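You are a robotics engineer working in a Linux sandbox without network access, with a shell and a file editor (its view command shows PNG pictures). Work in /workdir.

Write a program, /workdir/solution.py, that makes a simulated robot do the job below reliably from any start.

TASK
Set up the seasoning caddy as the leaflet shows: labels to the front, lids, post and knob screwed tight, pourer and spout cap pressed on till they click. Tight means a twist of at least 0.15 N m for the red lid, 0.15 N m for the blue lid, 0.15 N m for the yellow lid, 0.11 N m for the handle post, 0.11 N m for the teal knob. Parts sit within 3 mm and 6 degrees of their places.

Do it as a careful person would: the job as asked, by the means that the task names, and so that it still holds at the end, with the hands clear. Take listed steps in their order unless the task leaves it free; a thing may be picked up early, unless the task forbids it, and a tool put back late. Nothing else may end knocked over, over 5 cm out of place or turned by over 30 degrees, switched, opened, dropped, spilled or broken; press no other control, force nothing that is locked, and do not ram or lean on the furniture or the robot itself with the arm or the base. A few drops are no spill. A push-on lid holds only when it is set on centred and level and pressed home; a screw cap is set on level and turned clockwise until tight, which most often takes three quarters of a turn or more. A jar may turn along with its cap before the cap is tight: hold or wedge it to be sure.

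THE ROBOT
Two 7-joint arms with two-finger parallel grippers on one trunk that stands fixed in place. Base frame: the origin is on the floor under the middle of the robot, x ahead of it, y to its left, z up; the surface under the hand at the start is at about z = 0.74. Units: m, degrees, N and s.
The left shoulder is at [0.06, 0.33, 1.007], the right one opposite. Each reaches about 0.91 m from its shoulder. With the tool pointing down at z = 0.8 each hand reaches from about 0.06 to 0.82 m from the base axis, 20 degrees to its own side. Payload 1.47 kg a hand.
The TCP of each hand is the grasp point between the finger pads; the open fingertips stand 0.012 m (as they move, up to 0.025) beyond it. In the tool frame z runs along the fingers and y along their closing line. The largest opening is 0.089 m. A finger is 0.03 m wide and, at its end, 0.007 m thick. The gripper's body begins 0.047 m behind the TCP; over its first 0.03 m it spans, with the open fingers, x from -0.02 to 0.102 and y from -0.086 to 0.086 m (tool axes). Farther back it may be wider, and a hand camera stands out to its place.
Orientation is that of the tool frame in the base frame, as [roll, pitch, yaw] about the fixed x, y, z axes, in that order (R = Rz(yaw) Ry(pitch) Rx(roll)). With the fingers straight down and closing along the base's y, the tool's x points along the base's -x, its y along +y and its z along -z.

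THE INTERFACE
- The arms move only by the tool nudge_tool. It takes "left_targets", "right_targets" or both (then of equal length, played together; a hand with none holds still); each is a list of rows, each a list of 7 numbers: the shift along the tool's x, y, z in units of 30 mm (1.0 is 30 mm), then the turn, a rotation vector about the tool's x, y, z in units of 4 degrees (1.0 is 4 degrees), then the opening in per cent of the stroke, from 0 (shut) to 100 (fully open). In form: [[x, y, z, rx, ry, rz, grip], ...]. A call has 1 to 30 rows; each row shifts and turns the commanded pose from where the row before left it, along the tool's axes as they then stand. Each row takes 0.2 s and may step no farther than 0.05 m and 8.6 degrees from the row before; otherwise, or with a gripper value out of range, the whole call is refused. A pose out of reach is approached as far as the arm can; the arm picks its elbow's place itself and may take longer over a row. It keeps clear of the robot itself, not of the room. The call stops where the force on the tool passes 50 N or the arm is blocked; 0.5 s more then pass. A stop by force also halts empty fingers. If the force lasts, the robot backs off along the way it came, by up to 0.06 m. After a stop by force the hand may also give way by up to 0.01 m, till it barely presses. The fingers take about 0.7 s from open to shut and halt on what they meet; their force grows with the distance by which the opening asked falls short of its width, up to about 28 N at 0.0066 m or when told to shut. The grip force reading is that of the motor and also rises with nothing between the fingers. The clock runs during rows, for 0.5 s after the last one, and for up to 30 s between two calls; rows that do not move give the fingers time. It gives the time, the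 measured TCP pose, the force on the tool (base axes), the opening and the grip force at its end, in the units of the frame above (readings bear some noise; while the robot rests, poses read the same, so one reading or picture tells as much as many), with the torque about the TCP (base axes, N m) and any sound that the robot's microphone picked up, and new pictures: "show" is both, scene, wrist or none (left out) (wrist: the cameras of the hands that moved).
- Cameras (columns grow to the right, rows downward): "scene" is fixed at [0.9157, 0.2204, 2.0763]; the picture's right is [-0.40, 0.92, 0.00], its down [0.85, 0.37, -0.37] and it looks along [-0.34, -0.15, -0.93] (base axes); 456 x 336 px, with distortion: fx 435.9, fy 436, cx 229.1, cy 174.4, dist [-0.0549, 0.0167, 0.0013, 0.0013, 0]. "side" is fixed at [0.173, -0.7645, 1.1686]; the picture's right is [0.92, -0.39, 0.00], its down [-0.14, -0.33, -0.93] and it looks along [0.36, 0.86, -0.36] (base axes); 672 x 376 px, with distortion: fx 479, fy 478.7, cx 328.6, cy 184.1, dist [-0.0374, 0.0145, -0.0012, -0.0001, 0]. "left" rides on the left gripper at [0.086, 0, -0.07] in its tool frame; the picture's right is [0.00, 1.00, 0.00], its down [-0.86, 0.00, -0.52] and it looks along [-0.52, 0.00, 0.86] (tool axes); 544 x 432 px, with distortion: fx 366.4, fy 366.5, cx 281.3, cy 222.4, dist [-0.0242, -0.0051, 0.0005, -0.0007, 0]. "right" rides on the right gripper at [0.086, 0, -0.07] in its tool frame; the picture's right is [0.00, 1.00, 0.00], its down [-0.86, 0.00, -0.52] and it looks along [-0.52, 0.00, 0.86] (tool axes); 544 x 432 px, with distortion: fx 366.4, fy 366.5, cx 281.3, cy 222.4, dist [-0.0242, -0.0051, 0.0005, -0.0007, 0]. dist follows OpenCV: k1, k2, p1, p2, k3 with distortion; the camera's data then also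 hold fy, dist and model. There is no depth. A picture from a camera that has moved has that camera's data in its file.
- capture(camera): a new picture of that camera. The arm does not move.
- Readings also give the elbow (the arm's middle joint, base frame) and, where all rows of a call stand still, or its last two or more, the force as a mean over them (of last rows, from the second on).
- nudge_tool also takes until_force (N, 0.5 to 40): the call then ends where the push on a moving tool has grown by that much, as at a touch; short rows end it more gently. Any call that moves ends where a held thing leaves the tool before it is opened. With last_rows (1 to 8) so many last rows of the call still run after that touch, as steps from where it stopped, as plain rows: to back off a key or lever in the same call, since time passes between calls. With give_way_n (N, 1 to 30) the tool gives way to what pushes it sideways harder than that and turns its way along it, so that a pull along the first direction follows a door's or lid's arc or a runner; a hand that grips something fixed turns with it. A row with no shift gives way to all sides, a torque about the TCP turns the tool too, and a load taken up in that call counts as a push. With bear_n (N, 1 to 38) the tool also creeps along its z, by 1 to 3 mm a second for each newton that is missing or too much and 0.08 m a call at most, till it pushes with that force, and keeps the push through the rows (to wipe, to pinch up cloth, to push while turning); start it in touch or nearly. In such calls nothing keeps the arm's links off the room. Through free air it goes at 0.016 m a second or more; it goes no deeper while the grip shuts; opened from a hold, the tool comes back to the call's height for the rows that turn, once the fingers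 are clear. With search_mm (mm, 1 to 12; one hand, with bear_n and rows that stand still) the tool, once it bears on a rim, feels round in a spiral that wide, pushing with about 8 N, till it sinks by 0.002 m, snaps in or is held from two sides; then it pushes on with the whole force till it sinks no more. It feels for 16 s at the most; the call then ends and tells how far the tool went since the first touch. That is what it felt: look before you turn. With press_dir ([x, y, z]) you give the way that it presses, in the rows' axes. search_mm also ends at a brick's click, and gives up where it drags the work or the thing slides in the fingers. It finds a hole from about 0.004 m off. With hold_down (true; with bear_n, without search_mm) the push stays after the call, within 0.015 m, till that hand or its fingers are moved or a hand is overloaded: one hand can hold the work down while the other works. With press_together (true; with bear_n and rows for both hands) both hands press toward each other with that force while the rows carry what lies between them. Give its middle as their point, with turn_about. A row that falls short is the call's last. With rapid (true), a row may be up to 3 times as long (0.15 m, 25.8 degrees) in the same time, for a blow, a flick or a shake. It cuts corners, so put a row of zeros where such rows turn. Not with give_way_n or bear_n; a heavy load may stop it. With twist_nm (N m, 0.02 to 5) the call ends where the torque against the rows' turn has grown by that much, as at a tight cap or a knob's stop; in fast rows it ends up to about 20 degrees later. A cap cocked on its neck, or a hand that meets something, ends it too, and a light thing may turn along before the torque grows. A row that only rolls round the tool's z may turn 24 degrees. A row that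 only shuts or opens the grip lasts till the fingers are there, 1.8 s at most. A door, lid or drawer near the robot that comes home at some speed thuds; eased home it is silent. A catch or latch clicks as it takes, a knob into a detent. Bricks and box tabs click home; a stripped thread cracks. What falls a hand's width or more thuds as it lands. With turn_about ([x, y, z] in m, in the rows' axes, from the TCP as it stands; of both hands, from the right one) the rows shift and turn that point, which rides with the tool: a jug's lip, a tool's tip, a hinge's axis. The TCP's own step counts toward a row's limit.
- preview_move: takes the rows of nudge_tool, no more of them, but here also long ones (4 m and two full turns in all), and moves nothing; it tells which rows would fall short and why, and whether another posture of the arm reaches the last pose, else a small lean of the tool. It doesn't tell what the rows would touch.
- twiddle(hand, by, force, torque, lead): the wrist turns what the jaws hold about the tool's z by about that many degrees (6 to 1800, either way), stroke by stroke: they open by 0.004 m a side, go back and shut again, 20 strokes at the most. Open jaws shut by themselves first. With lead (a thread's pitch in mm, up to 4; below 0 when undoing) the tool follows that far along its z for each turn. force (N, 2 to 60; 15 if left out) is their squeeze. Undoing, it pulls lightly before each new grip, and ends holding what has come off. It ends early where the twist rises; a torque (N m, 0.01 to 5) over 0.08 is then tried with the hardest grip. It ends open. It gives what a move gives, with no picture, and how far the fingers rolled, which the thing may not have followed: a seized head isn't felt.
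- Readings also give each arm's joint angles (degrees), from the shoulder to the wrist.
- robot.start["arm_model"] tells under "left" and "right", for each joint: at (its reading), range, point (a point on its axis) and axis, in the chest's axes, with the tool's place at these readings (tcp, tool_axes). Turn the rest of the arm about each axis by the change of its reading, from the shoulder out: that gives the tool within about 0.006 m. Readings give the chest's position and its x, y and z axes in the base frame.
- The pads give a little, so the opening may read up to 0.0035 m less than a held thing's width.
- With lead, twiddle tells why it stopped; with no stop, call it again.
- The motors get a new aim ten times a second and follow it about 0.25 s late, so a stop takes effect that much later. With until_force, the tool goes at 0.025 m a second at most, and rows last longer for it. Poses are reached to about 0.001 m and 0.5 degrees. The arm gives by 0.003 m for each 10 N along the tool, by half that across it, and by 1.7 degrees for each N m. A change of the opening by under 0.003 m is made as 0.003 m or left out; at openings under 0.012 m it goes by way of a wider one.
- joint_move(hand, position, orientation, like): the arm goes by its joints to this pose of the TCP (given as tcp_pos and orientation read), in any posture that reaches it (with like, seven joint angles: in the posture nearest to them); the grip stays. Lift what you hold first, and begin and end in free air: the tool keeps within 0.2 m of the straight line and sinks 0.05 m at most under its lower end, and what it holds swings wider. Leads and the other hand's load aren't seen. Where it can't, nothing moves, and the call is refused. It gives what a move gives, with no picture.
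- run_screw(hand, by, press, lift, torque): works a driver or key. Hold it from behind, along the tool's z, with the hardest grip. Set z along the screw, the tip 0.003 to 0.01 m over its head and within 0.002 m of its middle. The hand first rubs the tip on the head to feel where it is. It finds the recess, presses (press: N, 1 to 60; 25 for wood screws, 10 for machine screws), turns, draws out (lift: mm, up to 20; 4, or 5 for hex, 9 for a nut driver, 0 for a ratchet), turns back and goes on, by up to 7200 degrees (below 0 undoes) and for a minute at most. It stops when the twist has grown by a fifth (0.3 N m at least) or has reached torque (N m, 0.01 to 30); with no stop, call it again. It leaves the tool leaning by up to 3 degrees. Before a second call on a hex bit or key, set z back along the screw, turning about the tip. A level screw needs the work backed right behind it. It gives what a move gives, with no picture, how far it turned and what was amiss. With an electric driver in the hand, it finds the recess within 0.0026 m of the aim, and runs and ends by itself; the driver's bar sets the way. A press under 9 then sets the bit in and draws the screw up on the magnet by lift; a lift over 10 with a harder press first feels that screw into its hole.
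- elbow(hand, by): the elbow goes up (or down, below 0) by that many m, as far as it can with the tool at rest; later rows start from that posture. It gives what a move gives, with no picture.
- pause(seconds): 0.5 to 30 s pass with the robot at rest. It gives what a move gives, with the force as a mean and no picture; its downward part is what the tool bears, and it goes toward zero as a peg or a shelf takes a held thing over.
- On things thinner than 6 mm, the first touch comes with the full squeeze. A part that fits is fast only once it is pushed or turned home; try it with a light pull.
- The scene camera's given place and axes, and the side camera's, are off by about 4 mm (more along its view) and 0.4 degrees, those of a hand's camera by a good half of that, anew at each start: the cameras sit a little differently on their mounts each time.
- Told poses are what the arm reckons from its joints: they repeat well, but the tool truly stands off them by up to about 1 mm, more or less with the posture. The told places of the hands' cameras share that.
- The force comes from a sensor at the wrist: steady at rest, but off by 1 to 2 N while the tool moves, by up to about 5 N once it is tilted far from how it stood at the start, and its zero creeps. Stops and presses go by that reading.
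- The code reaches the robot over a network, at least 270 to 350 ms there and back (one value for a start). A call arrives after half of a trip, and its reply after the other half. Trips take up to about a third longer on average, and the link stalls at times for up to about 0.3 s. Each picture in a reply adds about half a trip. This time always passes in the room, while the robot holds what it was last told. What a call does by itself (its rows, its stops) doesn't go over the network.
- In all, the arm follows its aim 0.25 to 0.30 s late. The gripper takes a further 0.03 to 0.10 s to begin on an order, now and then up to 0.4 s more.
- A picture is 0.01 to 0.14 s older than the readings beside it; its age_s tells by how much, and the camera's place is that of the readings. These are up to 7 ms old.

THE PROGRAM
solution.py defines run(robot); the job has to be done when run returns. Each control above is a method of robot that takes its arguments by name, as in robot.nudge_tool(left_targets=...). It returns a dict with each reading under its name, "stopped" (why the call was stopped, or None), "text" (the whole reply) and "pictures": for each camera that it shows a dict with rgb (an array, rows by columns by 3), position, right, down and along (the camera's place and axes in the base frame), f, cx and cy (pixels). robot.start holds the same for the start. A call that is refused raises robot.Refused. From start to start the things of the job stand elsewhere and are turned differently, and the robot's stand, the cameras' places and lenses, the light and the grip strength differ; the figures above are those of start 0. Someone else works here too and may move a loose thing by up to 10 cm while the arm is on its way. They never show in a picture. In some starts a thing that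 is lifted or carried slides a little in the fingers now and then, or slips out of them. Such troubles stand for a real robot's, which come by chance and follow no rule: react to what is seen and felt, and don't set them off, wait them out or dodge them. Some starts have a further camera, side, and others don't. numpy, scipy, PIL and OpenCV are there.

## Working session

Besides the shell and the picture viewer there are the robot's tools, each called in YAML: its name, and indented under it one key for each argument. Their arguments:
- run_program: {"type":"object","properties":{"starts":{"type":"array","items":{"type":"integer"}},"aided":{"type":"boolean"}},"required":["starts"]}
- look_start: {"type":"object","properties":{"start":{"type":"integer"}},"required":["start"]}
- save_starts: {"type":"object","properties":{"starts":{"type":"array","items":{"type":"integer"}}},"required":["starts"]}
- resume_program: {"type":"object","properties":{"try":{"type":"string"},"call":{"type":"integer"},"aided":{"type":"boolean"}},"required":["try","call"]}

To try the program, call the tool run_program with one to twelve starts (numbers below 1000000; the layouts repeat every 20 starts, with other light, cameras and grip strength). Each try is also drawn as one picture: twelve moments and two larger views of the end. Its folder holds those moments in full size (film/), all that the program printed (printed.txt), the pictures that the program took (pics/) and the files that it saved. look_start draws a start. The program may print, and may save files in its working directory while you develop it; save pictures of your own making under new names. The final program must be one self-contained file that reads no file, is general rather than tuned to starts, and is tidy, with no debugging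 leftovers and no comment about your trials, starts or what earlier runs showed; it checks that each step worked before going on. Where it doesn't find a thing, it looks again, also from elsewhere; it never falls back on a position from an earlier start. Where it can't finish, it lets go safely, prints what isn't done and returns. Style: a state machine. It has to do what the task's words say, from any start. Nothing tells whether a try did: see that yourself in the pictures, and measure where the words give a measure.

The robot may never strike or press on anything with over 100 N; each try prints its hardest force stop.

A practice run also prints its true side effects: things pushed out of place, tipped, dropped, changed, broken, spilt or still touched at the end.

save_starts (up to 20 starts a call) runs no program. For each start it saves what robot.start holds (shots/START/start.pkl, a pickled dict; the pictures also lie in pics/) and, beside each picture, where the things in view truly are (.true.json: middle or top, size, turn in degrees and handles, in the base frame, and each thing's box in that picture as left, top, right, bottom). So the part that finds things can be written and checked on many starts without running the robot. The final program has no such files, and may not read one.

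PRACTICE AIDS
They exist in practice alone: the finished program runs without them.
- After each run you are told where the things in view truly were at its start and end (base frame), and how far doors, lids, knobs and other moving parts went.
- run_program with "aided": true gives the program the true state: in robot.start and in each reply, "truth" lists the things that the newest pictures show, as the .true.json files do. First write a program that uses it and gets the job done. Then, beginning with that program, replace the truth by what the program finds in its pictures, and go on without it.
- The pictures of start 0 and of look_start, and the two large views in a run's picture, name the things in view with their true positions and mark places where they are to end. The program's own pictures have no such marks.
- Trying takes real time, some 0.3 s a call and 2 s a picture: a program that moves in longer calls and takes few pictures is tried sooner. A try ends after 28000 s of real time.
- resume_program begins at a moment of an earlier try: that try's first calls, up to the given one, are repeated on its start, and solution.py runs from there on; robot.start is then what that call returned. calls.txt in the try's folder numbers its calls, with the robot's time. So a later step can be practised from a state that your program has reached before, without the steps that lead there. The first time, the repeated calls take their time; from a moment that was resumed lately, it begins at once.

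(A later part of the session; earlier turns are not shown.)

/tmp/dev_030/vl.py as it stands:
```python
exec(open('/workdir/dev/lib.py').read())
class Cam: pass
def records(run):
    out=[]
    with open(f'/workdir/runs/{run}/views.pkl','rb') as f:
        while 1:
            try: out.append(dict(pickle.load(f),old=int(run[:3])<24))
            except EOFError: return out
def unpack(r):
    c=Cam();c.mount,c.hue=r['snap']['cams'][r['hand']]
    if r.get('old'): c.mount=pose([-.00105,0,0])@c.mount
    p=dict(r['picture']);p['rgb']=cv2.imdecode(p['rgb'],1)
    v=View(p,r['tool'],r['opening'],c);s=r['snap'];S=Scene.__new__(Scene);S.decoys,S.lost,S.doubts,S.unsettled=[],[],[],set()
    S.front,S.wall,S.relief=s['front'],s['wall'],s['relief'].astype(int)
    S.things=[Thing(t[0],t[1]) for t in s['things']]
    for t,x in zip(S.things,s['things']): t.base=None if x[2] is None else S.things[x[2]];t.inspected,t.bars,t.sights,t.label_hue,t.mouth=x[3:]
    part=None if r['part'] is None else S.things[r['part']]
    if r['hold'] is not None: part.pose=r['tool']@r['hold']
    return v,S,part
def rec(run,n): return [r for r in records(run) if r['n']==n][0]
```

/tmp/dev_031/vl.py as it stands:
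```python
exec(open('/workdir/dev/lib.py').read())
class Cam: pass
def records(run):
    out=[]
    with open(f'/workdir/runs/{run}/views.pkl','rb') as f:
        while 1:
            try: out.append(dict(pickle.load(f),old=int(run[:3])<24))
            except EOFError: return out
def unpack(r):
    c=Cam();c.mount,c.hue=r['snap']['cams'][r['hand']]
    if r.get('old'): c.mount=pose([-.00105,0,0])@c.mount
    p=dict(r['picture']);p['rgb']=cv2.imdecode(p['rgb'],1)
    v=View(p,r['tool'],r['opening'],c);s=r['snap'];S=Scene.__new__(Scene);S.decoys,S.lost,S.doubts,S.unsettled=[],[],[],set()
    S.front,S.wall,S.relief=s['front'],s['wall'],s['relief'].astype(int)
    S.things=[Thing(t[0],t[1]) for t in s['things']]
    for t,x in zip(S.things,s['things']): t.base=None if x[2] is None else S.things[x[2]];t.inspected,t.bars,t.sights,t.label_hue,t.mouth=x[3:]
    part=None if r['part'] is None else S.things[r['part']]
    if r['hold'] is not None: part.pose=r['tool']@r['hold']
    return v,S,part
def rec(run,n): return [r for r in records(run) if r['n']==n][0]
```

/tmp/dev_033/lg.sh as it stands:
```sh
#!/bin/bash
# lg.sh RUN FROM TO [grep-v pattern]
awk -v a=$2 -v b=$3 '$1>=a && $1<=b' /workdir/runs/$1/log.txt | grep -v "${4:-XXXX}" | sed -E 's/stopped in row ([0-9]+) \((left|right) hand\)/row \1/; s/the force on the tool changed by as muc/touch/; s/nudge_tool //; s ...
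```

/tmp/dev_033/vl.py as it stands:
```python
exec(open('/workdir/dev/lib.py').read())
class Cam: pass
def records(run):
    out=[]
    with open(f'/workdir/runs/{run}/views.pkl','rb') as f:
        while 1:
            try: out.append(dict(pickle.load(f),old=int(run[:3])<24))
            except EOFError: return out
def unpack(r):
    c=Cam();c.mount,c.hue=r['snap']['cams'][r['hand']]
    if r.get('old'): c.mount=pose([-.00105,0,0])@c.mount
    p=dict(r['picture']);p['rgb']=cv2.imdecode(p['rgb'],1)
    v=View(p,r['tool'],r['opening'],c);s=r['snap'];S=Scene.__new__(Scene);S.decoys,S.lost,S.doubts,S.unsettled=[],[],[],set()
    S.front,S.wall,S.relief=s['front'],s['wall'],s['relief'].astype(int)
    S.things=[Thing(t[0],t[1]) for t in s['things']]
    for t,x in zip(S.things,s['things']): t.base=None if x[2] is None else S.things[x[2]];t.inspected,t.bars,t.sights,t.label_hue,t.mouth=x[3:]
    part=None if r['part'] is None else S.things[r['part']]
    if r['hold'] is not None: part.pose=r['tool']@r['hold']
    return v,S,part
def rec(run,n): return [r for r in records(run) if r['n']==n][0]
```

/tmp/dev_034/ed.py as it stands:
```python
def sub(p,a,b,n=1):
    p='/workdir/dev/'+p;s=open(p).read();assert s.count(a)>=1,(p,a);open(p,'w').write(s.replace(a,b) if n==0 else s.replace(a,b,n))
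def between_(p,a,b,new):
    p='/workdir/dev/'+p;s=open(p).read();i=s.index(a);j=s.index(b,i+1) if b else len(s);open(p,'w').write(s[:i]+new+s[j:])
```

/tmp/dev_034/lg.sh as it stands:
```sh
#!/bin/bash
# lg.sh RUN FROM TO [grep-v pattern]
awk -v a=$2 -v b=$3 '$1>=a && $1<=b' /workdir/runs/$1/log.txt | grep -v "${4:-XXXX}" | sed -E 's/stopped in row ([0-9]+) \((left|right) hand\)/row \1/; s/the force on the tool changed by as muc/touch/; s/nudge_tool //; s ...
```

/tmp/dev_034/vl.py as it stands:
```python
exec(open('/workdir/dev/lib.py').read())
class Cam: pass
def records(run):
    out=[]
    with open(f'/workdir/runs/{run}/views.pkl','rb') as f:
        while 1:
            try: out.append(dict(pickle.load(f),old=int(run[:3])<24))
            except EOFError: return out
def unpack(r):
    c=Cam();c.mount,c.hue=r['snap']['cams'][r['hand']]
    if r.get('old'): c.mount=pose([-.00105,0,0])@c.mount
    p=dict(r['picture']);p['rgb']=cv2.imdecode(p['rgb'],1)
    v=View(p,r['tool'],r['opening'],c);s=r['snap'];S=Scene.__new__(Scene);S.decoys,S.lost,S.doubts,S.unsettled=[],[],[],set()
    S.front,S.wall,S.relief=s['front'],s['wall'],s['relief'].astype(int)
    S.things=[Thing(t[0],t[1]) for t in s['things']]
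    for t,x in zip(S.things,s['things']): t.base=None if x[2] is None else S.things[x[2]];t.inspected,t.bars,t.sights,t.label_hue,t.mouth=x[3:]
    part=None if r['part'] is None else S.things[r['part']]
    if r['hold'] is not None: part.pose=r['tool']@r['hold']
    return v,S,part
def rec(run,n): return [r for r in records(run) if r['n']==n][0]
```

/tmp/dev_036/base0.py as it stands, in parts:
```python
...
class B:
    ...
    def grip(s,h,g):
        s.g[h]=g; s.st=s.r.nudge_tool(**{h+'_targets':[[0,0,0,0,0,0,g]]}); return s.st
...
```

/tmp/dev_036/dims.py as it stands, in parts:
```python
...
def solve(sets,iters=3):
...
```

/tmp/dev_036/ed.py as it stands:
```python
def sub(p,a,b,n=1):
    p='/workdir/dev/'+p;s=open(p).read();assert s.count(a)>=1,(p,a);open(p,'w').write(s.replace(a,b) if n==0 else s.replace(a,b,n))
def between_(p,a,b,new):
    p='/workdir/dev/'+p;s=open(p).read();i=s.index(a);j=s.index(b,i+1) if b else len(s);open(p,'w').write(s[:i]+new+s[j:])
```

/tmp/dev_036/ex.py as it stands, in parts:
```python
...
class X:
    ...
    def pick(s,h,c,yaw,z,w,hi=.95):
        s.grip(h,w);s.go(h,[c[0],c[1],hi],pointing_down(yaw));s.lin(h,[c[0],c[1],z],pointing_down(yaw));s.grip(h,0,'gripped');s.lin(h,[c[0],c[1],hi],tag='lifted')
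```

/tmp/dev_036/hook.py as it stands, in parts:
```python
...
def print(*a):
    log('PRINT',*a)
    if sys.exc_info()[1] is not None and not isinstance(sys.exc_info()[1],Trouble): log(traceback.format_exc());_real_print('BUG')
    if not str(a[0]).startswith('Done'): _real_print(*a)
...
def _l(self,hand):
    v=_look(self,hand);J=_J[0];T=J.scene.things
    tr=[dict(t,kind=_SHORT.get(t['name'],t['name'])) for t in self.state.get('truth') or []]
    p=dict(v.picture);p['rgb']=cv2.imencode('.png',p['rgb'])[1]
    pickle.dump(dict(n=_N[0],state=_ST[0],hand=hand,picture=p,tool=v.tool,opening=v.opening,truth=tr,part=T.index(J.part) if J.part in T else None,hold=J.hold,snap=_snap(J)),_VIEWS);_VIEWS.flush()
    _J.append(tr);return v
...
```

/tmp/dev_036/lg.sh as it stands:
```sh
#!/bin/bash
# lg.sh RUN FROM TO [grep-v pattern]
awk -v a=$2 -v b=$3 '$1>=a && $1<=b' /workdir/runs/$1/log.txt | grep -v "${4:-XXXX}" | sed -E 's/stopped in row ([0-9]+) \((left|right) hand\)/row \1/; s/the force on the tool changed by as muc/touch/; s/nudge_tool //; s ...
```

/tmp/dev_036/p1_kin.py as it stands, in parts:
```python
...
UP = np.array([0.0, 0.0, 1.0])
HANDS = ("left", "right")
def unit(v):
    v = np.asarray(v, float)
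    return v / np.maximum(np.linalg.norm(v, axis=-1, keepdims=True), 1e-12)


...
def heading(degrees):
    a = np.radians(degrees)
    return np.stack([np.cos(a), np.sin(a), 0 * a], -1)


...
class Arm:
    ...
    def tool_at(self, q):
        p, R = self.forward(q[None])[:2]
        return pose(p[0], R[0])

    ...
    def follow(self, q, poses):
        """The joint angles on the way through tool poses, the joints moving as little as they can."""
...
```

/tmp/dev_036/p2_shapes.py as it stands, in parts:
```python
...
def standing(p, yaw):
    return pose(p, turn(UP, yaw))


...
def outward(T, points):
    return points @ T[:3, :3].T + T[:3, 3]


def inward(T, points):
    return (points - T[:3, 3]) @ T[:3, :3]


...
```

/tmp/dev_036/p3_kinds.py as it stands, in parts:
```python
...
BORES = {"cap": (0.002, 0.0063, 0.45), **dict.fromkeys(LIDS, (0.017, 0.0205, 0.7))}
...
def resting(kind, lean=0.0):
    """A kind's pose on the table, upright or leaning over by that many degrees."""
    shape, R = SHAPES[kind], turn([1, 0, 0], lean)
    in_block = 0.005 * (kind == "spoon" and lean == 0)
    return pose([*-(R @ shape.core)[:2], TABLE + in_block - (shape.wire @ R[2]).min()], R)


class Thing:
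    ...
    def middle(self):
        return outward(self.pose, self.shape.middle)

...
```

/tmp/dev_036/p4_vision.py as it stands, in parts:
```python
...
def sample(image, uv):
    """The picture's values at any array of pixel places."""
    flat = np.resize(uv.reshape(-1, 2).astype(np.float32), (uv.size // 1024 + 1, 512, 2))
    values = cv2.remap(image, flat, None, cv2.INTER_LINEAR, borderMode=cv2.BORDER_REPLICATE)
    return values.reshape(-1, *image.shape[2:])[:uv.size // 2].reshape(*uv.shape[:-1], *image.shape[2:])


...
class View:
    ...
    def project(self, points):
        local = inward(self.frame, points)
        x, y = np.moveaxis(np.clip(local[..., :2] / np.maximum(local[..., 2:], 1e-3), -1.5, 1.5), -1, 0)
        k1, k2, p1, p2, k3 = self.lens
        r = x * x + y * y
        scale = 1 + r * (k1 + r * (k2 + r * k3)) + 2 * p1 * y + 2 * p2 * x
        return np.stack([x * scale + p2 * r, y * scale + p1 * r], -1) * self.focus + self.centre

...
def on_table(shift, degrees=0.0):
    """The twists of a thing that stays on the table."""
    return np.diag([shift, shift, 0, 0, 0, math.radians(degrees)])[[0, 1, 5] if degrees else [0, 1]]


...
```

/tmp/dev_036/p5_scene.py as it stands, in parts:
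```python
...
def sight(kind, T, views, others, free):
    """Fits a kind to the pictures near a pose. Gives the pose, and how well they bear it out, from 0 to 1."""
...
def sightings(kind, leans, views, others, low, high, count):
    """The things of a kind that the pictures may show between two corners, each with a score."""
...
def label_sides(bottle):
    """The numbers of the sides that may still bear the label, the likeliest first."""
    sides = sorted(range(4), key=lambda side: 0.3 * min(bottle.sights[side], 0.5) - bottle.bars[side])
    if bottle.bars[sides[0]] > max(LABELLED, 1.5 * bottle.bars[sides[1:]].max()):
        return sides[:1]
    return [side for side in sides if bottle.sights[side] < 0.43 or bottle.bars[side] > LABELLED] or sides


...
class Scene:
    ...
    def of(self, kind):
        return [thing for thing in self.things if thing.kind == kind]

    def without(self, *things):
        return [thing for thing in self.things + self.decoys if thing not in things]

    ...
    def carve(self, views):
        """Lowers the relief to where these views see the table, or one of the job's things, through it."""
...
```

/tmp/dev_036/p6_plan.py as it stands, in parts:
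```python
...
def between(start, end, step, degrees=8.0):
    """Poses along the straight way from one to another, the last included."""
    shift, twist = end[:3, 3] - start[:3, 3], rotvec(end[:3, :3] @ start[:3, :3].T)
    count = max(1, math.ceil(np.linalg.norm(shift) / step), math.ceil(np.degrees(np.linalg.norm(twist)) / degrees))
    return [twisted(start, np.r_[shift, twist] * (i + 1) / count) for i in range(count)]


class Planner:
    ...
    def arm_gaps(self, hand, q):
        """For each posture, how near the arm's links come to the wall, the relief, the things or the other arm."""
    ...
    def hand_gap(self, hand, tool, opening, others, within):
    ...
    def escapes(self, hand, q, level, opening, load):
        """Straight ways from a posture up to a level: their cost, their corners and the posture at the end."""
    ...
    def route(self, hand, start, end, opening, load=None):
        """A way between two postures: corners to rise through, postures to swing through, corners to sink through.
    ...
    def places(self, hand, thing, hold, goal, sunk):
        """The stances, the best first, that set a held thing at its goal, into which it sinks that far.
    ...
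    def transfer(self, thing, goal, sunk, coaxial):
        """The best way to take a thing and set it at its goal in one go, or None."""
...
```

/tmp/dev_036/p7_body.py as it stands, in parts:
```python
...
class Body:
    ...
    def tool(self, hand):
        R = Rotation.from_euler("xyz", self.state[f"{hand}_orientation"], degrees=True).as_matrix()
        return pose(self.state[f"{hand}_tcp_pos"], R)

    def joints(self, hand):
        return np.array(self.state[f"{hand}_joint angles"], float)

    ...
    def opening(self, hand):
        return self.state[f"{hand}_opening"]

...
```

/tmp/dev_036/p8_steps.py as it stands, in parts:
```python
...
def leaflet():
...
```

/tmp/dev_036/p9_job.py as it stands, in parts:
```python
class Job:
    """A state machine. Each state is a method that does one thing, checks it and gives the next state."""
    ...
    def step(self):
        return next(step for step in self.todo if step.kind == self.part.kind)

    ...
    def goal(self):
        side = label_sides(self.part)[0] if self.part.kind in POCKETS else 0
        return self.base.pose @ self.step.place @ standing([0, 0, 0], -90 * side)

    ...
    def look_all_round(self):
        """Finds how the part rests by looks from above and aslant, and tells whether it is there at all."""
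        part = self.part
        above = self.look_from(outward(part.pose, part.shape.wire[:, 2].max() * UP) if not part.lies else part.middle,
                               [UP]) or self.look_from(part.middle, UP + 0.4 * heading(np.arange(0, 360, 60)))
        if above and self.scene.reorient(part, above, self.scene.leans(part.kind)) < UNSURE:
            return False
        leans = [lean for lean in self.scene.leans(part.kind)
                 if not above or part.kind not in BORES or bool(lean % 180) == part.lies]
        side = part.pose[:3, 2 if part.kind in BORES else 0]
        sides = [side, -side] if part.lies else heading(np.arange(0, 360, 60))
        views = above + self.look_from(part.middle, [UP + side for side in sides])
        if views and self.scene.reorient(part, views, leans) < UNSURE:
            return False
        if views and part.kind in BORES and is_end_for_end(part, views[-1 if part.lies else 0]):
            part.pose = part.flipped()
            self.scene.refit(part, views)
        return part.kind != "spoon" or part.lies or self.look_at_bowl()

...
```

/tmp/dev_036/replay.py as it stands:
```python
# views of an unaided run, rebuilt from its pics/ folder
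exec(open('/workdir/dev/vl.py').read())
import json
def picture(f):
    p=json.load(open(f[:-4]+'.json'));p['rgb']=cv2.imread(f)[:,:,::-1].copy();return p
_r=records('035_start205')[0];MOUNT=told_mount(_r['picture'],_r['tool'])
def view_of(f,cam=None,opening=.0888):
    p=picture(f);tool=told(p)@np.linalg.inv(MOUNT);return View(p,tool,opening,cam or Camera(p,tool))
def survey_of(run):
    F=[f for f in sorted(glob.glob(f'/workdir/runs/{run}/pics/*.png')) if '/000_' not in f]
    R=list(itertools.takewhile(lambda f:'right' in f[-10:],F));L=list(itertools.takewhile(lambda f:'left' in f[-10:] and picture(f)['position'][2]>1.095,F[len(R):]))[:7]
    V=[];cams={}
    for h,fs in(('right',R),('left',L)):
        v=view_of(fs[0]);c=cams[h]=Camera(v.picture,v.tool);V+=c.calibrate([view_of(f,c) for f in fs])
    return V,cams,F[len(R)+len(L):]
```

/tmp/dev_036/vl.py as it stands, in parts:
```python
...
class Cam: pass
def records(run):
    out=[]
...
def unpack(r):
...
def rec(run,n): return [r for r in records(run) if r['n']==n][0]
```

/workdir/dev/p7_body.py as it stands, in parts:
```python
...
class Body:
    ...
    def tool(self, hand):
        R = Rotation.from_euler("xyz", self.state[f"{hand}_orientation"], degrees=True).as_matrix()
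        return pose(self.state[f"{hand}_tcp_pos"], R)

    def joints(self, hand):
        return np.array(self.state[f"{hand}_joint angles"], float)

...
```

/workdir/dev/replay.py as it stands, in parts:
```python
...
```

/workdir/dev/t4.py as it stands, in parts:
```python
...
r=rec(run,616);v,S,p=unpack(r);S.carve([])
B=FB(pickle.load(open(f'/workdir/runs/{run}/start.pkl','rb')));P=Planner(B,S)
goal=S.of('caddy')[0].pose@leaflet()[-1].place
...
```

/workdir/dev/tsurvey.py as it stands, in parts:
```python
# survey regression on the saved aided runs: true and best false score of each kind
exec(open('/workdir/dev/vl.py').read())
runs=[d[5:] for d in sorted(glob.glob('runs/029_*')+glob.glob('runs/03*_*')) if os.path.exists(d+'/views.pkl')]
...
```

View /workdir/pics/m.png

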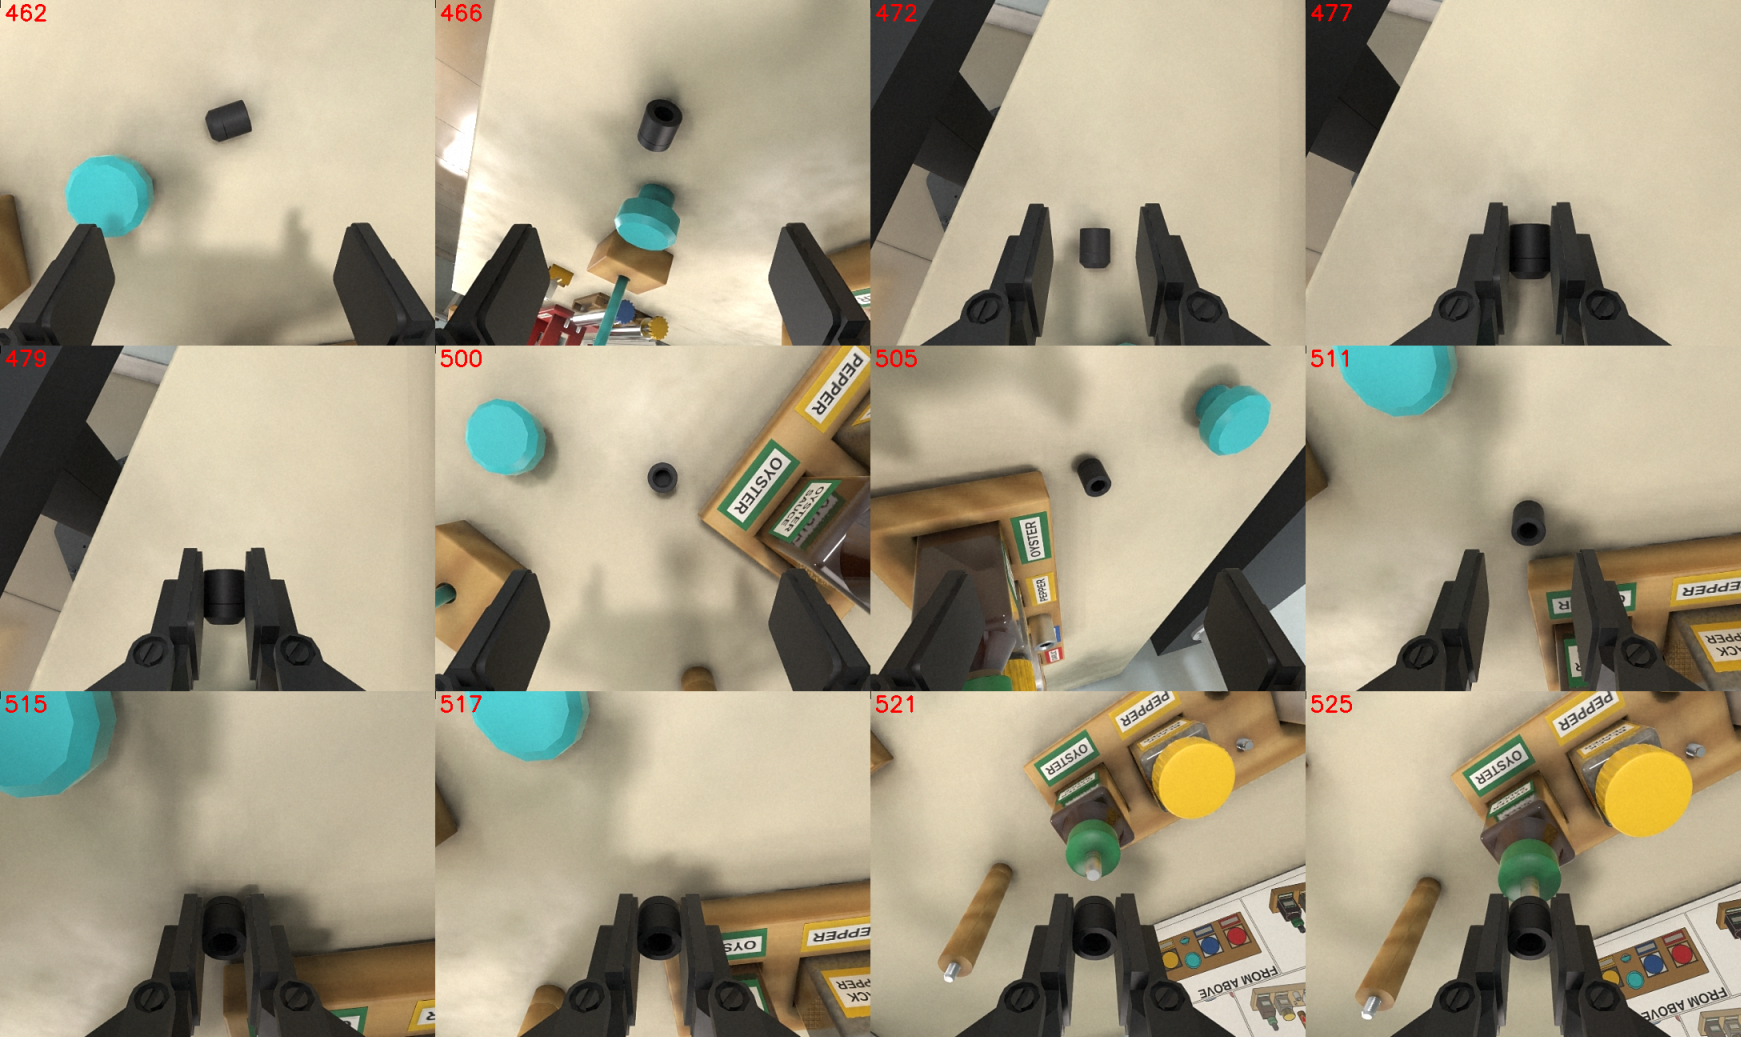

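```bash
cd /workdir; export OMP_NUM_THREADS=1 OPENBLAS_NUM_THREADS=1; cat > dev/tbore.py <<'E'
# offline: darkness of the bore in the close views of standing caps and lids
exec(open('/workdir/dev/replay.py').read())
def ratio(thing,view):
    sees_top = inward(thing.pose, view.eye)[2] > 0
    ends = (thing.shape.high[2] * sees_top + np.linspace(-0.004, 0.004, 9))[:, None, None] * UP
    inside, outside, darkness = BORES[thing.kind]
    rings = (outward(thing.pose, radius * heading(np.arange(0.0, 360.0, 15.0)) + ends) for radius in (inside, outside))
    bore, rim = (sample(view.image, view.project(ring)).mean(axis=-1) + 2 for ring in rings)
    return (np.median(bore, axis=1) / np.percentile(rim, 25, axis=1)).min()
if __name__=='__main__':
  runs=sorted(os.path.basename(d) for p in ('025*','026*','029*','030*','031*','032*','033*','037*','038*') for d in glob.glob('/workdir/runs/'+p) if os.path.exists(d+'/views.pkl'))[int(sys.argv[1])::2]
  for run in runs:
    for r in records(run):
        if r['state']!='inspect' or r['part'] is None or r['snap']['things'][r['part']][0] not in BORES: continue
        v,S,p=unpack(r);c=[x for x in r['truth'] if x['kind']==p.kind]
        if not c or 20<c[0]['tilt']<160 or np.linalg.norm(c[0]['centre']-p.middle)>.03: continue
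        p.pose=standing(np.array(c[0]['centre'])*[1,1,0],0)@resting(p.kind);p.pose=sight(p.kind,p.pose,[v],S.without(p),on_table(.004))[0]
        print(run,r['n'],p.kind,'tilt',c[0]['tilt'],'view %.0f'%np.degrees(np.arccos(unit(v.eye-p.middle)[2])),'ratio %.2f'%ratio(p,v),flush=True)
E
python3 dev/tbore.py 0 > /tmp/o0 2>&1 & python3 dev/tbore.py 1 > /tmp/o1 2>&1; wait; cat /tmp/o0 /tmp/o1 | sed 's/ lid/lid/' | awk '{k=($3=="cap"?"cap":"lid")" "($5>90?"head":"foot")" "($7>25?"slant":"above"); a[k]=a[k]" "$9} END{for(k in a) print k,a[k]}' | while read a b c rest; do echo "$a $b $c: $(echo $rest | tr ' ' '\n' | sort -n | tr '\n' ' ')"; done
cat > /tmp/b2.py <<'E'
__name__='m';exec(open('/workdir/dev/tbore.py').read())
V,cams,rest=survey_of('036_start212')
for ns,xy in (((500,505),None),((555,561,565),(.38,-.008)),((618,623,627),(.38,-.008))):
  for n in ns:
    v=view_of(f'runs/036_start212/pics/{n}_right.png',cams['right'])
    if xy is None: xy=max(sightings('cap',(0,),[v],[],np.array([.35,-.25]),np.array([.55,0]),2),key=lambda s:s[0])[1].middle[:2]
    T,s=sight('cap',standing([*xy,0],0)@resting('cap'),[v],[],on_table(.004));p=Thing('cap',T)
    print(n,T[:2,3],'%.2f'%s,'view %.0f'%np.degrees(np.arccos(unit(v.eye-p.middle)[2])),'ratio %.2f'%ratio(p,v))
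E
python3 /tmp/b2.py
```

```text
cap foot above: 1.23 1.23 1.24 1.27 1.28 1.29 1.29 1.30 1.30 1.30 1.30 1.31 1.32 1.32 1.32 1.32 1.32 1.32 1.32 1.33 1.33 1.34 1.34 1.34 1.34 1.35 1.35 1.35 1.36 1.37 1.37 1.38 1.38 1.38 1.39 1.39 1.40 1.41 1.41 1.41 1.41 1.43 1.47 1.48 1.51 1.68 
cap foot slant: 0.91 0.95 0.95 0.96 0.96 0.96 0.97 0.97 0.97 0.97 0.97 0.97 0.98 0.98 0.98 0.98 0.98 0.98 0.98 0.98 0.99 0.99 0.99 0.99 0.99 0.99 0.99 0.99 0.99 0.99 0.99 0.99 1.00 1.00 1.00 1.00 1.00 1.00 1.00 1.01 1.02 1.02 1.03 1.03 1.03 1.04 
lid head above: 0.44 0.48 0.50 0.50 0.52 0.54 
lid foot above: 1.10 1.13 1.17 1.20 1.20 1.21 1.21 1.22 1.22 1.26 1.28 
lid head slant: 0.31 0.35 0.36 0.38 0.40 0.42 
lid foot slant: 0.96 0.97 0.97 0.97 0.98 0.98 0.98 0.99 0.99 1.01 1.02 1.03 
500 [ 0.45 -0.13] 0.70 view 1 ratio 0.62
505 [ 0.45 -0.13] 0.64 view 45 ratio 0.14
555 [ 0.38 -0.01] 0.47 view 31 ratio 0.14
561 [ 0.38 -0.01] 0.75 view 1 ratio 0.71
565 [ 0.38 -0.01] 0.58 view 45 ratio 0.13
618 [ 0.38 -0.01] 0.49 view 32 ratio 0.12
623 [ 0.38 -0.01] 0.78 view 1 ratio 0.71
627 [ 0.38 -0.01] 0.54 view 45 ratio 0.11
```

```bash
cd /workdir; cat > /tmp/e.py <<'E'
exec(open('/workdir/dev/ed.py').read())
sub('p9_job.py','views[-1 if part.lies else 0]','views[-1]')
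E
python3 /tmp/e.py; tail -n +120 dev/hook.py; ONLY="garlic,salt,pepper,cruet,pourer,cap" ./build.sh dev
```

```text
DROP=float(DROPP);_RNG=[None];_DROPPED=set();_ARMED=[None]
if DROP:
    _sw=Body.swing
    def _s(self,hand,q):
        J=_J[0]
        if _ARMED[0] and _ST[0]=='carry' and J.pilot.loads[hand]:
            f=_ARMED[0];_ARMED[0]=None
            q0=self.joints(hand);_sw(self,hand,q0+f*(q-q0));J.part.pose=self.tool(hand)@J.hold
            self.set_opening(hand,min(WIDE,self.opening(hand)+.03));self.hold_still(hand,3);self.set_opening(hand,0)
            _real_print('DROPPED',J.part.kind,'call',_N[0],'h %.2f'%(J.part.pose[2,3]-TABLE));log('DROPPED',J.part.kind,J.part.middle.round(3))
            raise Trouble('test drop')
        return _sw(self,hand,q)
    Body.swing=_s
    _ca=Job.carry
    def carry(self):
        if _RNG[0] is None: _RNG[0]=np.random.default_rng(int(1e4*sum(np.abs(self.body.robot.start['right_tcp_pos']))+1e3*self.body.robot.start['pictures']['left']['f']))
        _ARMED[0]=None
        if self.step.name not in _DROPPED:
            _DROPPED.add(self.step.name)
            if _RNG[0].random()<DROP*(self.part.kind in FALL.split(',') if FALL else .4 if self.part.kind in POCKETS else 1): _ARMED[0]=_RNG[0].uniform(.03,.7)
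        return _ca(self)
    Job.carry=carry
    _gu=Job.give_up
    def give_up(self):
        try: _gu(self)
        except Trouble as e: log('give_up trouble',e)
        miss=self.scene.missing();steps=[s for s in self.todo if s.number==self.todo[0].number]
        bad=[s for s in steps if s.kind in miss][:1] or [self.todo[0]]
        _real_print('SKIP',bad[0].name,'call',_N[0]);log('SKIP',bad[0].name)
        gone={bad[0].kind}
        if 'cruet' in gone: gone.add('pourer')
        self.todo=[s for s in self.todo if s is not bad[0] and s.base not in gone]
        _SKIPPED.append(bad[0].kind);self.part=None;self.troubles=0;self.tours=1;self.scene.lost.clear();self.scene.unsettled.clear()
        return self.choose if len(_SKIPPED)<4 else self.finish
    Job.give_up=give_up;_SKIPPED=[]
    _mi=Scene.missing
    Scene.missing=lambda self:list((collections.Counter(_mi(self))-collections.Counter(_SKIPPED)).elements())
2467 solution.py
```

run_program:
  starts: [212,214]
  aided: true

```text
start 212: the program ran to its end; ended at 551 s after 267 calls; force stops 0; side effects: none; picture: runs/037_start212/film.png
truly, at the start (base frame, m): bamboo caddy base middle [0.52, 0.032, 0.769], turned -82.0 degrees; garlic shaker middle [0.441, 0.509, 0.783], turned -111.0 degrees; sifter top middle [0.327, 0.494, 0.748], turned 82.0 degrees; salt shaker middle [0.391, 0.381, 0.783], turned 20.0 degrees; sifter top middle [0.277, -0.219, 0.748], turned 178.0 degrees; pepper shaker middle [0.567, 0.317, 0.783], turned -160.0 degrees; sifter top middle [0.468, 0.3, 0.748], turned 75.0 degrees; oyster sauce cruet middle [0.496, 0.43, 0.796], turned 101.0 degrees; teal spice spoon middle [0.412, -0.276, 0.802], turned -85.0 degrees; red lid middle [0.402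, -0.012, 0.752], turned -98.0 degrees; blue lid middle [0.305, 0.027, 0.752], turned 61.0 degrees; yellow lid middle [0.379, 0.122, 0.752], turned -92.0 degrees; green pourer middle [0.389, -0.079, 0.759], turned -75.0 degrees; black spout cap middle [0.338, -0.12, 0.749], turned -72.0 degrees; handle post middle [0.581, -0.22, 0.811], turned -99.0 degrees; teal knob middle [0.375, -0.18, 0.757], turned -71.0 degrees
truly, at the end (base frame, m): bamboo caddy base middle [0.52, 0.032, 0.769], turned -82.0 degrees; garlic shaker middle [0.502, 0.156, 0.793], turned -82.0 degrees; sifter top middle [0.327, 0.494, 0.748], turned 82.0 degrees; salt shaker middle [0.512, 0.086, 0.793], turned -82.0 degrees; sifter top middle [0.277, -0.219, 0.748], turned 178.0 degrees; pepper shaker middle [0.528, -0.023, 0.793], turned -82.0 degrees; sifter top middle [0.468, 0.3, 0.748], turned 75.0 degrees; oyster sauce cruet middle [0.539, -0.092, 0.806], turned -82.0 degrees; teal spice spoon middle [0.412, -0.276, 0.802], turned -85.0 degrees; red lid middle [0.402, -0.012, 0.752], turned -98.0 degrees; blue lid middle [0.305, 0.027, 0.752], turned 61.0 degrees; yellow lid middle [0.379, 0.122, 0.752], turned -92.0 degrees; green pourer middle [0.539, -0.092, 0.869], turned -67.0 degrees; black spout cap middle [0.539, -0.092, 0.885], turned -55.0 degrees; handle post middle [0.581, -0.22, 0.811], turned -99.0 degrees; teal knob middle [0.375, -0.18, 0.757], turned -71.0 degrees
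The caddy is set up.

start 214: the program ran to its end; ended at 648 s after 141 calls; force stops 0; side effects: none; picture: runs/037_start214/film.png
truly, at the start (base frame, m): bamboo caddy base middle [0.491, 0.021, 0.769], turned -103.0 degrees; garlic shaker middle [0.275, 0.491, 0.783], turned 47.0 degrees; sifter top middle [0.433, 0.229, 0.748], turned 109.0 degrees; salt shaker middle [0.45, 0.356, 0.783], turned -20.0 degrees; sifter top middle [0.318, -0.017, 0.748], turned -149.0 degrees; pepper shaker middle [0.358, 0.286, 0.783], turned -104.0 degrees; sifter top middle [0.332, 0.132, 0.748], turned 48.0 degrees; oyster sauce cruet middle [0.27, 0.298, 0.796], turned -155.0 degrees; teal spice spoon middle [0.374, -0.307, 0.802], turned -73.0 degrees; red lid middle [0.343, 0.057, 0.752], turned 99.0 degrees; blue lid middle [0.248, 0.04, 0.752], turned -72.0 degrees; yellow lid middle [0.264, 0.206, 0.752], turned -79.0 degrees; green pourer middle [0.352, -0.09, 0.759], turned -94.0 degrees; black spout cap middle [0.244, -0.082, 0.749], turned 145.0 degrees; handle post middle [0.521, -0.229, 0.811], turned -91.0 degrees; teal knob middle [0.333, -0.156, 0.757], turned -91.0 degrees
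truly, at the end (base frame, m): bamboo caddy base middle [0.491, 0.021, 0.769], turned -103.0 degrees; garlic shaker middle [0.271, 0.488, 0.783], turned 47.0 degrees; sifter top middle [0.433, 0.229, 0.748], turned 109.0 degrees; salt shaker middle [0.504, 0.075, 0.793], turned -103.0 degrees; sifter top middle [0.318, -0.017, 0.748], turned -149.0 degrees; pepper shaker middle [0.478, -0.033, 0.793], turned -104.0 degrees; sifter top middle [0.332, 0.132, 0.748], turned 48.0 degrees; oyster sauce cruet middle [0.27, 0.298, 0.796], turned -155.0 degrees; teal spice spoon middle [0.374, -0.307, 0.802], turned -73.0 degrees; red lid middle [0.343, 0.057, 0.752], turned 99.0 degrees; blue lid middle [0.248, 0.04, 0.752], turned -72.0 degrees; yellow lid middle [0.264, 0.206, 0.752], turned -79.0 degrees; green pourer middle [0.352, -0.09, 0.759], turned -94.0 degrees; black spout cap middle [0.244, -0.082, 0.749], turned 145.0 degrees; handle post middle [0.521, -0.229, 0.811], turned -91.0 degrees; teal knob middle [0.333, -0.156, 0.757], turned -91.0 degrees
Trouble in 'carry': no way on with the garlic
Trouble in 'carry': no way on with the garlic
Trouble in 'carry': no way on with the garlic
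Trouble in 'carry': no way on with the garlic
Trouble in 'carry': no way on with the garlic
Trouble in 'carry': no way on with the garlic
Trouble in 'carry': no way on with the garlic
Trouble in 'carry': no way on with the garlic
Trouble in 'carry': no way on with the garlic
Trouble in 'carry': no way on with the garlic
The left hand stays where it is: the left arm has no clear way back
Not done: garlic on the caddy, cruet on the caddy, pourer on the cruet, cap on the pourer.
```

```bash
cd /workdir; ./build.sh; dev/lg.sh 037_start214 98 145 "refit" | head -60; ls runs/037_start214/*.pkl; cat dev/p1_kin.py | sed -n 60,159p
```

```text
2305 solution.py
 98 210 {'until_force': 5} row 20: touch z 0.8142 op 0.0460 F [ 0. 0. -2.]
 98 210 settle pepper left
 100 213 check pepper left
 101 214 tick_off pepper left
 101 214 PRINT Done: pepper on the caddy.
 101 214 choose left
 101 214 inspect garlic left
 101 214 plan garlic left
 101 214 approach garlic left tilt 10 yaw -132 q [-77. -60. 47. 169. 47. 58. 158.]
 110 236 {'until_force': 4.0} z 0.8056 op 0.0644 F [ 1. 1. -0.]
 110 236 MISS [ 0.6 1.2 -0.5]
 110 236 grasp garlic left
 114 244 hold off 0.0 x 10.5 z 64.8 err [-0.4 -0.4 -0.8]
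 114 244 carry garlic left
 114 244 PRINT Trouble in 'carry': no way on with the garlic
 114 244 recover garlic left
 116 278 choose garlic left
 116 278 carry garlic left
 116 278 PRINT Trouble in 'carry': no way on with the garlic
 116 278 recover garlic left
 118 311 choose garlic left
 118 311 carry garlic left
 118 311 PRINT Trouble in 'carry': no way on with the garlic
 118 311 recover garlic left
 120 344 choose garlic left
 120 344 carry garlic left
 120 344 PRINT Trouble in 'carry': no way on with the garlic
 120 344 recover garlic left
 122 378 choose garlic left
 122 378 carry garlic left
 122 378 PRINT Trouble in 'carry': no way on with the garlic
 122 378 recover garlic left
 124 411 choose garlic left
 124 411 carry garlic left
 124 411 PRINT Trouble in 'carry': no way on with the garlic
 124 411 recover garlic left
 126 444 choose garlic left
 126 444 carry garlic left
 126 444 PRINT Trouble in 'carry': no way on with the garlic
 126 444 recover garlic left
 128 477 choose garlic left
 128 477 carry garlic left
 128 477 PRINT Trouble in 'carry': no way on with the garlic
 128 477 recover garlic left
 130 511 choose garlic left
 130 511 carry garlic left
 130 511 PRINT Trouble in 'carry': no way on with the garlic
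 130 511 recover garlic left
 132 544 choose garlic left
 132 544 carry garlic left
 132 544 PRINT Trouble in 'carry': no way on with the garlic
 132 544 recover garlic left
 134 577 choose garlic left
 134 577 give_up garlic left
 134 577 carry garlic left
 135 614 {'until_force': 4.0} z 1.0781 op 0.0460 F [ 0. 0. -2.]
 136 621 {'until_force': 4.0} z 1.0172 op 0.0460 F [ 1. 0. -2.]
 137 628 {'until_force': 4.0} z 0.9554 op 0.0460 F [ 1. -0. -2.]
 138 635 {'until_force': 4.0} z 0.8948 op 0.0460 F [ 1. -0. -2.]
 139 642 {'until_force': 4.0} z 0.8338 op 0.0460 F [ 1. -0. -2.]
runs/037_start214/snap058.pkl
runs/037_start214/snap079.pkl
runs/037_start214/snap101.pkl
runs/037_start214/start.pkl
runs/037_start214/views.pkl
        (2, 0, -.07, 0, .055), (2, 0, -.07, .11, .055), (2, 0, 0, .13, .055), (3, 0, 0, .21, .05),
        (3, .0525, 0, .293, .052), (4, .0525, .07, .293, .048), (4, .13, .07, .37, .048),
        (4, .13, 0, .37, .048), (4, .21, 0, .37, .046), (5, .27, .03, .37, .035), (5, .33, .07, .37, .03),
        (5, .395, .065, .37, .043), (6, .395, 0, .37, .045), (6, .471, 0, .39, .043), (6, .471, 0, .33, .04)])

    def __init__(self, start, hand):
        model = start["arm_model"][hand]
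        chest, origin = np.array(start["chest axes"]).T, np.array(start["chest position"])
        self.limits = np.array(model["range"], float)
        self.at = np.array(model["at"], float)
        self.points = np.array(model["point"]) @ chest.T + origin
        self.axes = unit(np.array(model["axis"]) @ chest.T)
        self.tcp = chest @ model["tcp"] + origin
        self.tool = Rotation.from_matrix(chest @ np.array(model["tool_axes"]).T).as_matrix()
        self.tcp, self.tool, self.points, self.axes = (a[0] for a in self.forward(self.SQUARE[None]))
        self.at = self.SQUARE
        self.shoulder = self.points[0]

    def links(self, q):
        """How each link has moved from the reference posture: rotations and shifts."""
        steps = turn(self.axes, q - self.at)
        R, t = np.broadcast_to(np.eye(3), (len(q), 3, 3)), np.zeros((len(q), 3))
        Rs, ts = [], []
        for i in range(7):
            t = t + np.einsum("nij,nj->ni", R, self.points[i] - steps[:, i] @ self.points[i])
            R = R @ steps[:, i]
            Rs.append(R)
            ts.append(t)
        return np.stack(Rs, 1), np.stack(ts, 1)

    def forward(self, q):
        R, t = self.links(q)
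        return (R[:, 6] @ self.tcp + t[:, 6], R[:, 6] @ self.tool,
                np.einsum("nkij,kj->nki", R, self.points) + t, np.einsum("nkij,kj->nki", R, self.axes))

    def tool_at(self, q):
        p, R = self.forward(q[None])[:2]
        return pose(p[0], R[0])

    def balls(self, q):
        R, t = self.links(q)
        link = self.BALLS[:, 0].astype(int) - 1
        return np.einsum("nkij,kj->nki", R[:, link], self.shoulder + self.BALLS[:, 1:4]) + t[:, link]

    def postures(self, p, R):
        """The elbow-up joint angles that give a tool pose, and how far each leans from upright."""
        upper, fore = self.points[3] - self.shoulder, self.points[4] - self.points[3]
        flange = self.tcp - self.points[4]
        l1, l2 = np.linalg.norm(upper), np.linalg.norm(fore)
        a = R[:, 2]
        spin = np.radians(np.arange(0.0, 360.0, 3.0))[:, None]
        e = np.tile(np.cos(spin) * R[:, 0] + np.sin(spin) * R[:, 1], (2, 1))
        branch = np.repeat([1.0, -1.0], len(spin))
        d = p + flange[2] * a - flange[0] * e - self.shoulder
        far = np.linalg.norm(d, axis=1)
        d = unit(d)
        at_wrist = np.arccos(np.clip((l2 ** 2 + far ** 2 - l1 ** 2) / (2 * l2 * far), -1, 1))
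        at_shoulder = np.arccos(np.clip((l1 ** 2 + far ** 2 - l2 ** 2) / (2 * l1 * far), -1, 1))
        ratio = np.cos(at_wrist + math.atan2(fore[2], fore[0])) / np.hypot(dot(e, d), d @ a)
        theta = (np.arctan2(d @ a, dot(e, d)) + branch * np.arccos(np.clip(ratio, -1, 1)))[:, None]
        forearm = np.cos(theta) * e + np.sin(theta) * a
        side = unit(np.cross(d, forearm))
        above = np.cross(d, side)
        rise = (at_shoulder + math.atan2(upper[0], upper[2]))[:, None]
        arm = np.cos(rise) * d + np.sin(rise) * above
        wrist = np.cross(e, a)
        lean = angle_about(d, unit(UP - d * d[:, 2:]), above)
        keep = (np.abs(ratio) < 1) & (far < l1 + l2 - 0.004) & (np.abs(lean) < 75)
        signs = np.sign(dot(self.axes, np.array([UP, [0, 1, 0], UP, [0, 1, 0], [1, 0, 0], [0, 1, 0], UP])))
        out = []
        for way in (1.0, -1.0):
            hinge = way * unit(np.cross(UP, arm))
            q = np.stack([angle_about(UP, np.array([0, 1.0, 0]), hinge), angle_about(hinge, UP, arm),
                          angle_about(arm, hinge, side), angle_about(side, arm, forearm) - 90,
                          angle_about(forearm, side, wrist), angle_about(wrist, forearm, e),
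                          angle_about(-a, e * np.sign(self.tool[0, 0]), R[:, 0])], 1)
            out.append(wrap(self.SQUARE + q * signs))
        q, lean, keep = np.vstack(out), np.tile(lean, 2), np.tile(keep, 2)
        keep &= self.room(q).min(axis=1) > 2
        return q[keep], lean[keep]

    def room(self, q):
        """Degrees left to each joint's nearer limit."""
        return np.minimum(q - self.limits[:, 0], self.limits[:, 1] - q)

    def follow(self, q, poses):
        """The joint angles on the way through tool poses, the joints moving as little as they can."""
        q, way = np.array(q, float), []
        for T in poses:
            for _ in range(6):
                at, axes_now, points, axes = (v[0] for v in self.forward(q[None]))
                miss = np.r_[T[:3, 3] - at, 0.3 * rotvec(T[:3, :3] @ axes_now.T)]
                if np.linalg.norm(miss) < 3e-4:
                    break
                J = np.vstack([np.cross(axes, at - points).T, 0.3 * axes.T])
                q = q + np.degrees(J.T @ np.linalg.solve(J @ J.T + 2e-5 * np.eye(6), miss))
            if np.linalg.norm(miss) > 1e-3:
                return None
            way.append(q)
        return np.array(way)
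```

```bash
cd /workdir; export OMP_NUM_THREADS=1 OPENBLAS_NUM_THREADS=1; cat > dev/jobof.py <<'E'
# a Job rebuilt offline from a record of an aided run
exec(open('/workdir/dev/vl.py').read())
def job_of(run,n,q=None):
    st=pickle.load(open(f'/workdir/runs/{run}/start.pkl','rb'))
    class R: start=st
    J=Job(R());r=rec(run,n);v,S,p=unpack(r);S.carve([]);J.scene=J.planner.scene=S;J.part=p;J.hand=h=r['hand']
    J.todo=[s for nm,_ in r['snap']['todo'] for s in leaflet() if s.name==nm]
    if r['hold'] is not None: J.pilot.loads[h]=p,r['hold']
    B=J.body;B.state=dict(st)
    def put(hand,q):
        T=B.arms[hand].tool_at(q);B.state[hand+'_joint angles']=list(q);B.state[hand+'_tcp_pos']=T[:3,3];B.state[hand+'_orientation']=Rotation.from_matrix(T[:3,:3]).as_euler('xyz',degrees=True)
    for k in HANDS: put(k,B.homes[k])
    q=r.get('q') if q is None else np.array(q,float)
    if q is not None: put(h,B.arms[h].follow(q,between(B.arms[h].tool_at(q),r['tool'],.02))[-1])
    B.state[h+'_opening']=r['opening'];J.put=put
    return J,r
E
cat > /tmp/p1.py <<'E'
exec(open('/workdir/dev/jobof.py').read())
import time
J,r=job_of('037_start214',114,[-77,-60,47,169,47,58,158]);B,P,h=J.body,J.planner,'left'
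print('wall',J.scene.wall,'front',J.scene.front,'q',B.joints(h),B.tool(h)[:3,3],'limits',B.arms[h].limits.tolist())
print('label',label_sides(J.part),J.part.bars,J.part.sights)
load=J.pilot.loads[h];w=B.opening(h)
pl=P.places(h,J.part,J.hold,J.goal(),J.step.sunk);print([(s.cost,s.q.round()) for s in pl])
print('arm gap',P.arm_gaps(h,B.joints(h)[None]),'hand gap',P.hand_gap(h,B.tool(h),w,J.scene.without(J.part),.1))
for lv in (.95,1.0,1.05,1.1):
    print(lv,[(c,q.round().tolist(),P.arm_gaps(h,q[None]).round(3)) for c,_,q in P.escapes(h,B.joints(h),lv,w,load)])
for s in pl[:1]:
    t=time.time();print(P.route(h,B.joints(h),s.q,w,load),time.time()-t)
print('home',P.route(h,B.joints(h),B.homes[h],w,load))
J2,r2=job_of('037_start214',101);S=J2.scene;J2.part=g=S.of('garlic')[0]
print('label',label_sides(g),g.bars,g.sights)
tr=J2.planner.transfer(g,J2.goal(),.02,False);print(tr and (tr.cost,tr.pick.q.round(),tr.pick.rise))
if tr:
    hold=np.linalg.solve(tr.pick.tool,g.pose);pl=J2.planner.places(h,g,hold,J2.goal(),.02)[0];print(pl.q.round())
    up,halts,down=J2.planner.route(h,tr.pick.q,pl.q,g.grip.width,(g,hold));print([u[:3,3] for u in up],np.round(halts))
E
python3 /tmp/p1.py
```

```text
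wall 0.5480000000000007 front 0.19500000000000003 q [-76.99 -59.42  46.6  168.72  46.86  57.98 156.81] [0.27 0.49 0.88] limits [[-175.0, 175.0], [-116.0, 118.0], [-175.0, 175.0], [-3.0, 181.0], [-175.0, 175.0], [-95.0, 178.0], [-175.0, 175.0]]
label [0] [1.04 0.   0.   0.01] [0.73 0.   0.   0.45]
[(np.float64(0.15640852977152933), array([  7.,  12.,  12., 121.,  11.,  47.,  88.]))]
arm gap [0.04] hand gap 0.007065990797883059
0.95 [(0.0, [-80.0, -65.0, 37.0, 160.0, 37.0, 71.0, 158.0], array([0.04])), (3.0, [-86.0, -51.0, 56.0, 145.0, 44.0, 65.0, 170.0], array([0.06])), (4.0, [-85.0, -51.0, 55.0, 145.0, 43.0, 65.0, 170.0], array([0.06])), (5.0, [-85.0, -51.0, 55.0, 145.0, 43.0, 64.0, 170.0], array([0.06]))]
1.0 [(0.0, [-82.0, -64.0, 32.0, 153.0, 32.0, 79.0, 159.0], array([0.04])), (3.0, [-86.0, -53.0, 50.0, 139.0, 40.0, 73.0, 171.0], array([0.06]))]
1.05 [(0.0, [-84.0, -62.0, 28.0, 144.0, 28.0, 85.0, 159.0], array([0.04]))]
1.1 [(0.0, [-85.0, -59.0, 25.0, 135.0, 25.0, 91.0, 160.0], array([0.04]))]
([array([[-0.67, -0.73,  0.12,  0.27],
       [-0.72,  0.68,  0.13,  0.49],
       [-0.18,  0.  , -0.98,  0.88],
       [ 0.  ,  0.  ,  0.  ,  1.  ]]), array([[-0.67, -0.73,  0.12,  0.39],
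       [-0.72,  0.68,  0.13,  0.47],
       [-0.18,  0.  , -0.98,  0.88],
       [ 0.  ,  0.  ,  0.  ,  1.  ]])], [array([  7.03,  10.54,  11.8 , 120.36,  10.66,  48.8 ,  88.13])], [array([[ 0.23,  0.97, -0.04,  0.52],
       [ 0.96, -0.23, -0.17,  0.14],
       [-0.18,  0.  , -0.98,  0.88],
       [ 0.  ,  0.  ,  0.  ,  1.  ]]), array([[ 0.23,  0.97, -0.04,  0.52],
       [ 0.96, -0.23, -0.17,  0.14],
       [-0.18,  0.  , -0.98,  0.87],
       [ 0.  ,  0.  ,  0.  ,  1.  ]])]) 0.1657416820526123
home ([array([[-0.67, -0.73,  0.12,  0.27],
       [-0.72,  0.68,  0.13,  0.49],
       [-0.18,  0.  , -0.98,  0.97],
       [ 0.  ,  0.  ,  0.  ,  1.  ]]), array([[-0.67, -0.73,  0.12,  0.39],
       [-0.72,  0.68,  0.13,  0.47],
       [-0.18,  0.  , -0.98,  0.97],
       [ 0.  ,  0.  ,  0.  ,  1.  ]])], [array([  5.18, -46.43,   1.18, 136.04,   0.86,  90.38,   6.  ])], [array([[ 1.  ,  0.  ,  0.  ,  0.3 ],
       [ 0.  , -1.  , -0.  ,  0.3 ],
       [ 0.  ,  0.  , -1.  ,  1.08],
       [ 0.  ,  0.  ,  0.  ,  1.  ]]), array([[ 1.  ,  0.  ,  0.  ,  0.3 ],
       [ 0.  , -1.  , -0.  ,  0.3 ],
       [ 0.  ,  0.  , -1.  ,  1.08],
       [ 0.  ,  0.  ,  0.  ,  1.  ]])])
label [0] [1.04 0.   0.   0.  ] [0.73 0.   0.   0.  ]
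(np.float64(7.081585649125771), array([-77., -60.,  47., 169.,  47.,  58., 158.]), np.float64(0.07199695761206079))
[ -1.  12.  20. 121.   8.  47.  90.]
[array([0.27, 0.49, 0.88]), array([0.39, 0.47, 0.88])] [[ -1.  11.  20. 120.   8.  49.  90.]]
```

```bash
cd /workdir; sed -i "s/hold=J.hold,snap=_snap(J))/hold=J.hold,q=self.joints(hand),snap=_snap(J))/" dev/hook.py; grep -c "q=self.joints(hand),snap" dev/hook.py; cat > solution.py <<'E'
def run(robot):
    print(robot.start["left_joint angles"], robot.start["left_tcp_pos"], robot.start["left_orientation"])
E
```

```text
1
```

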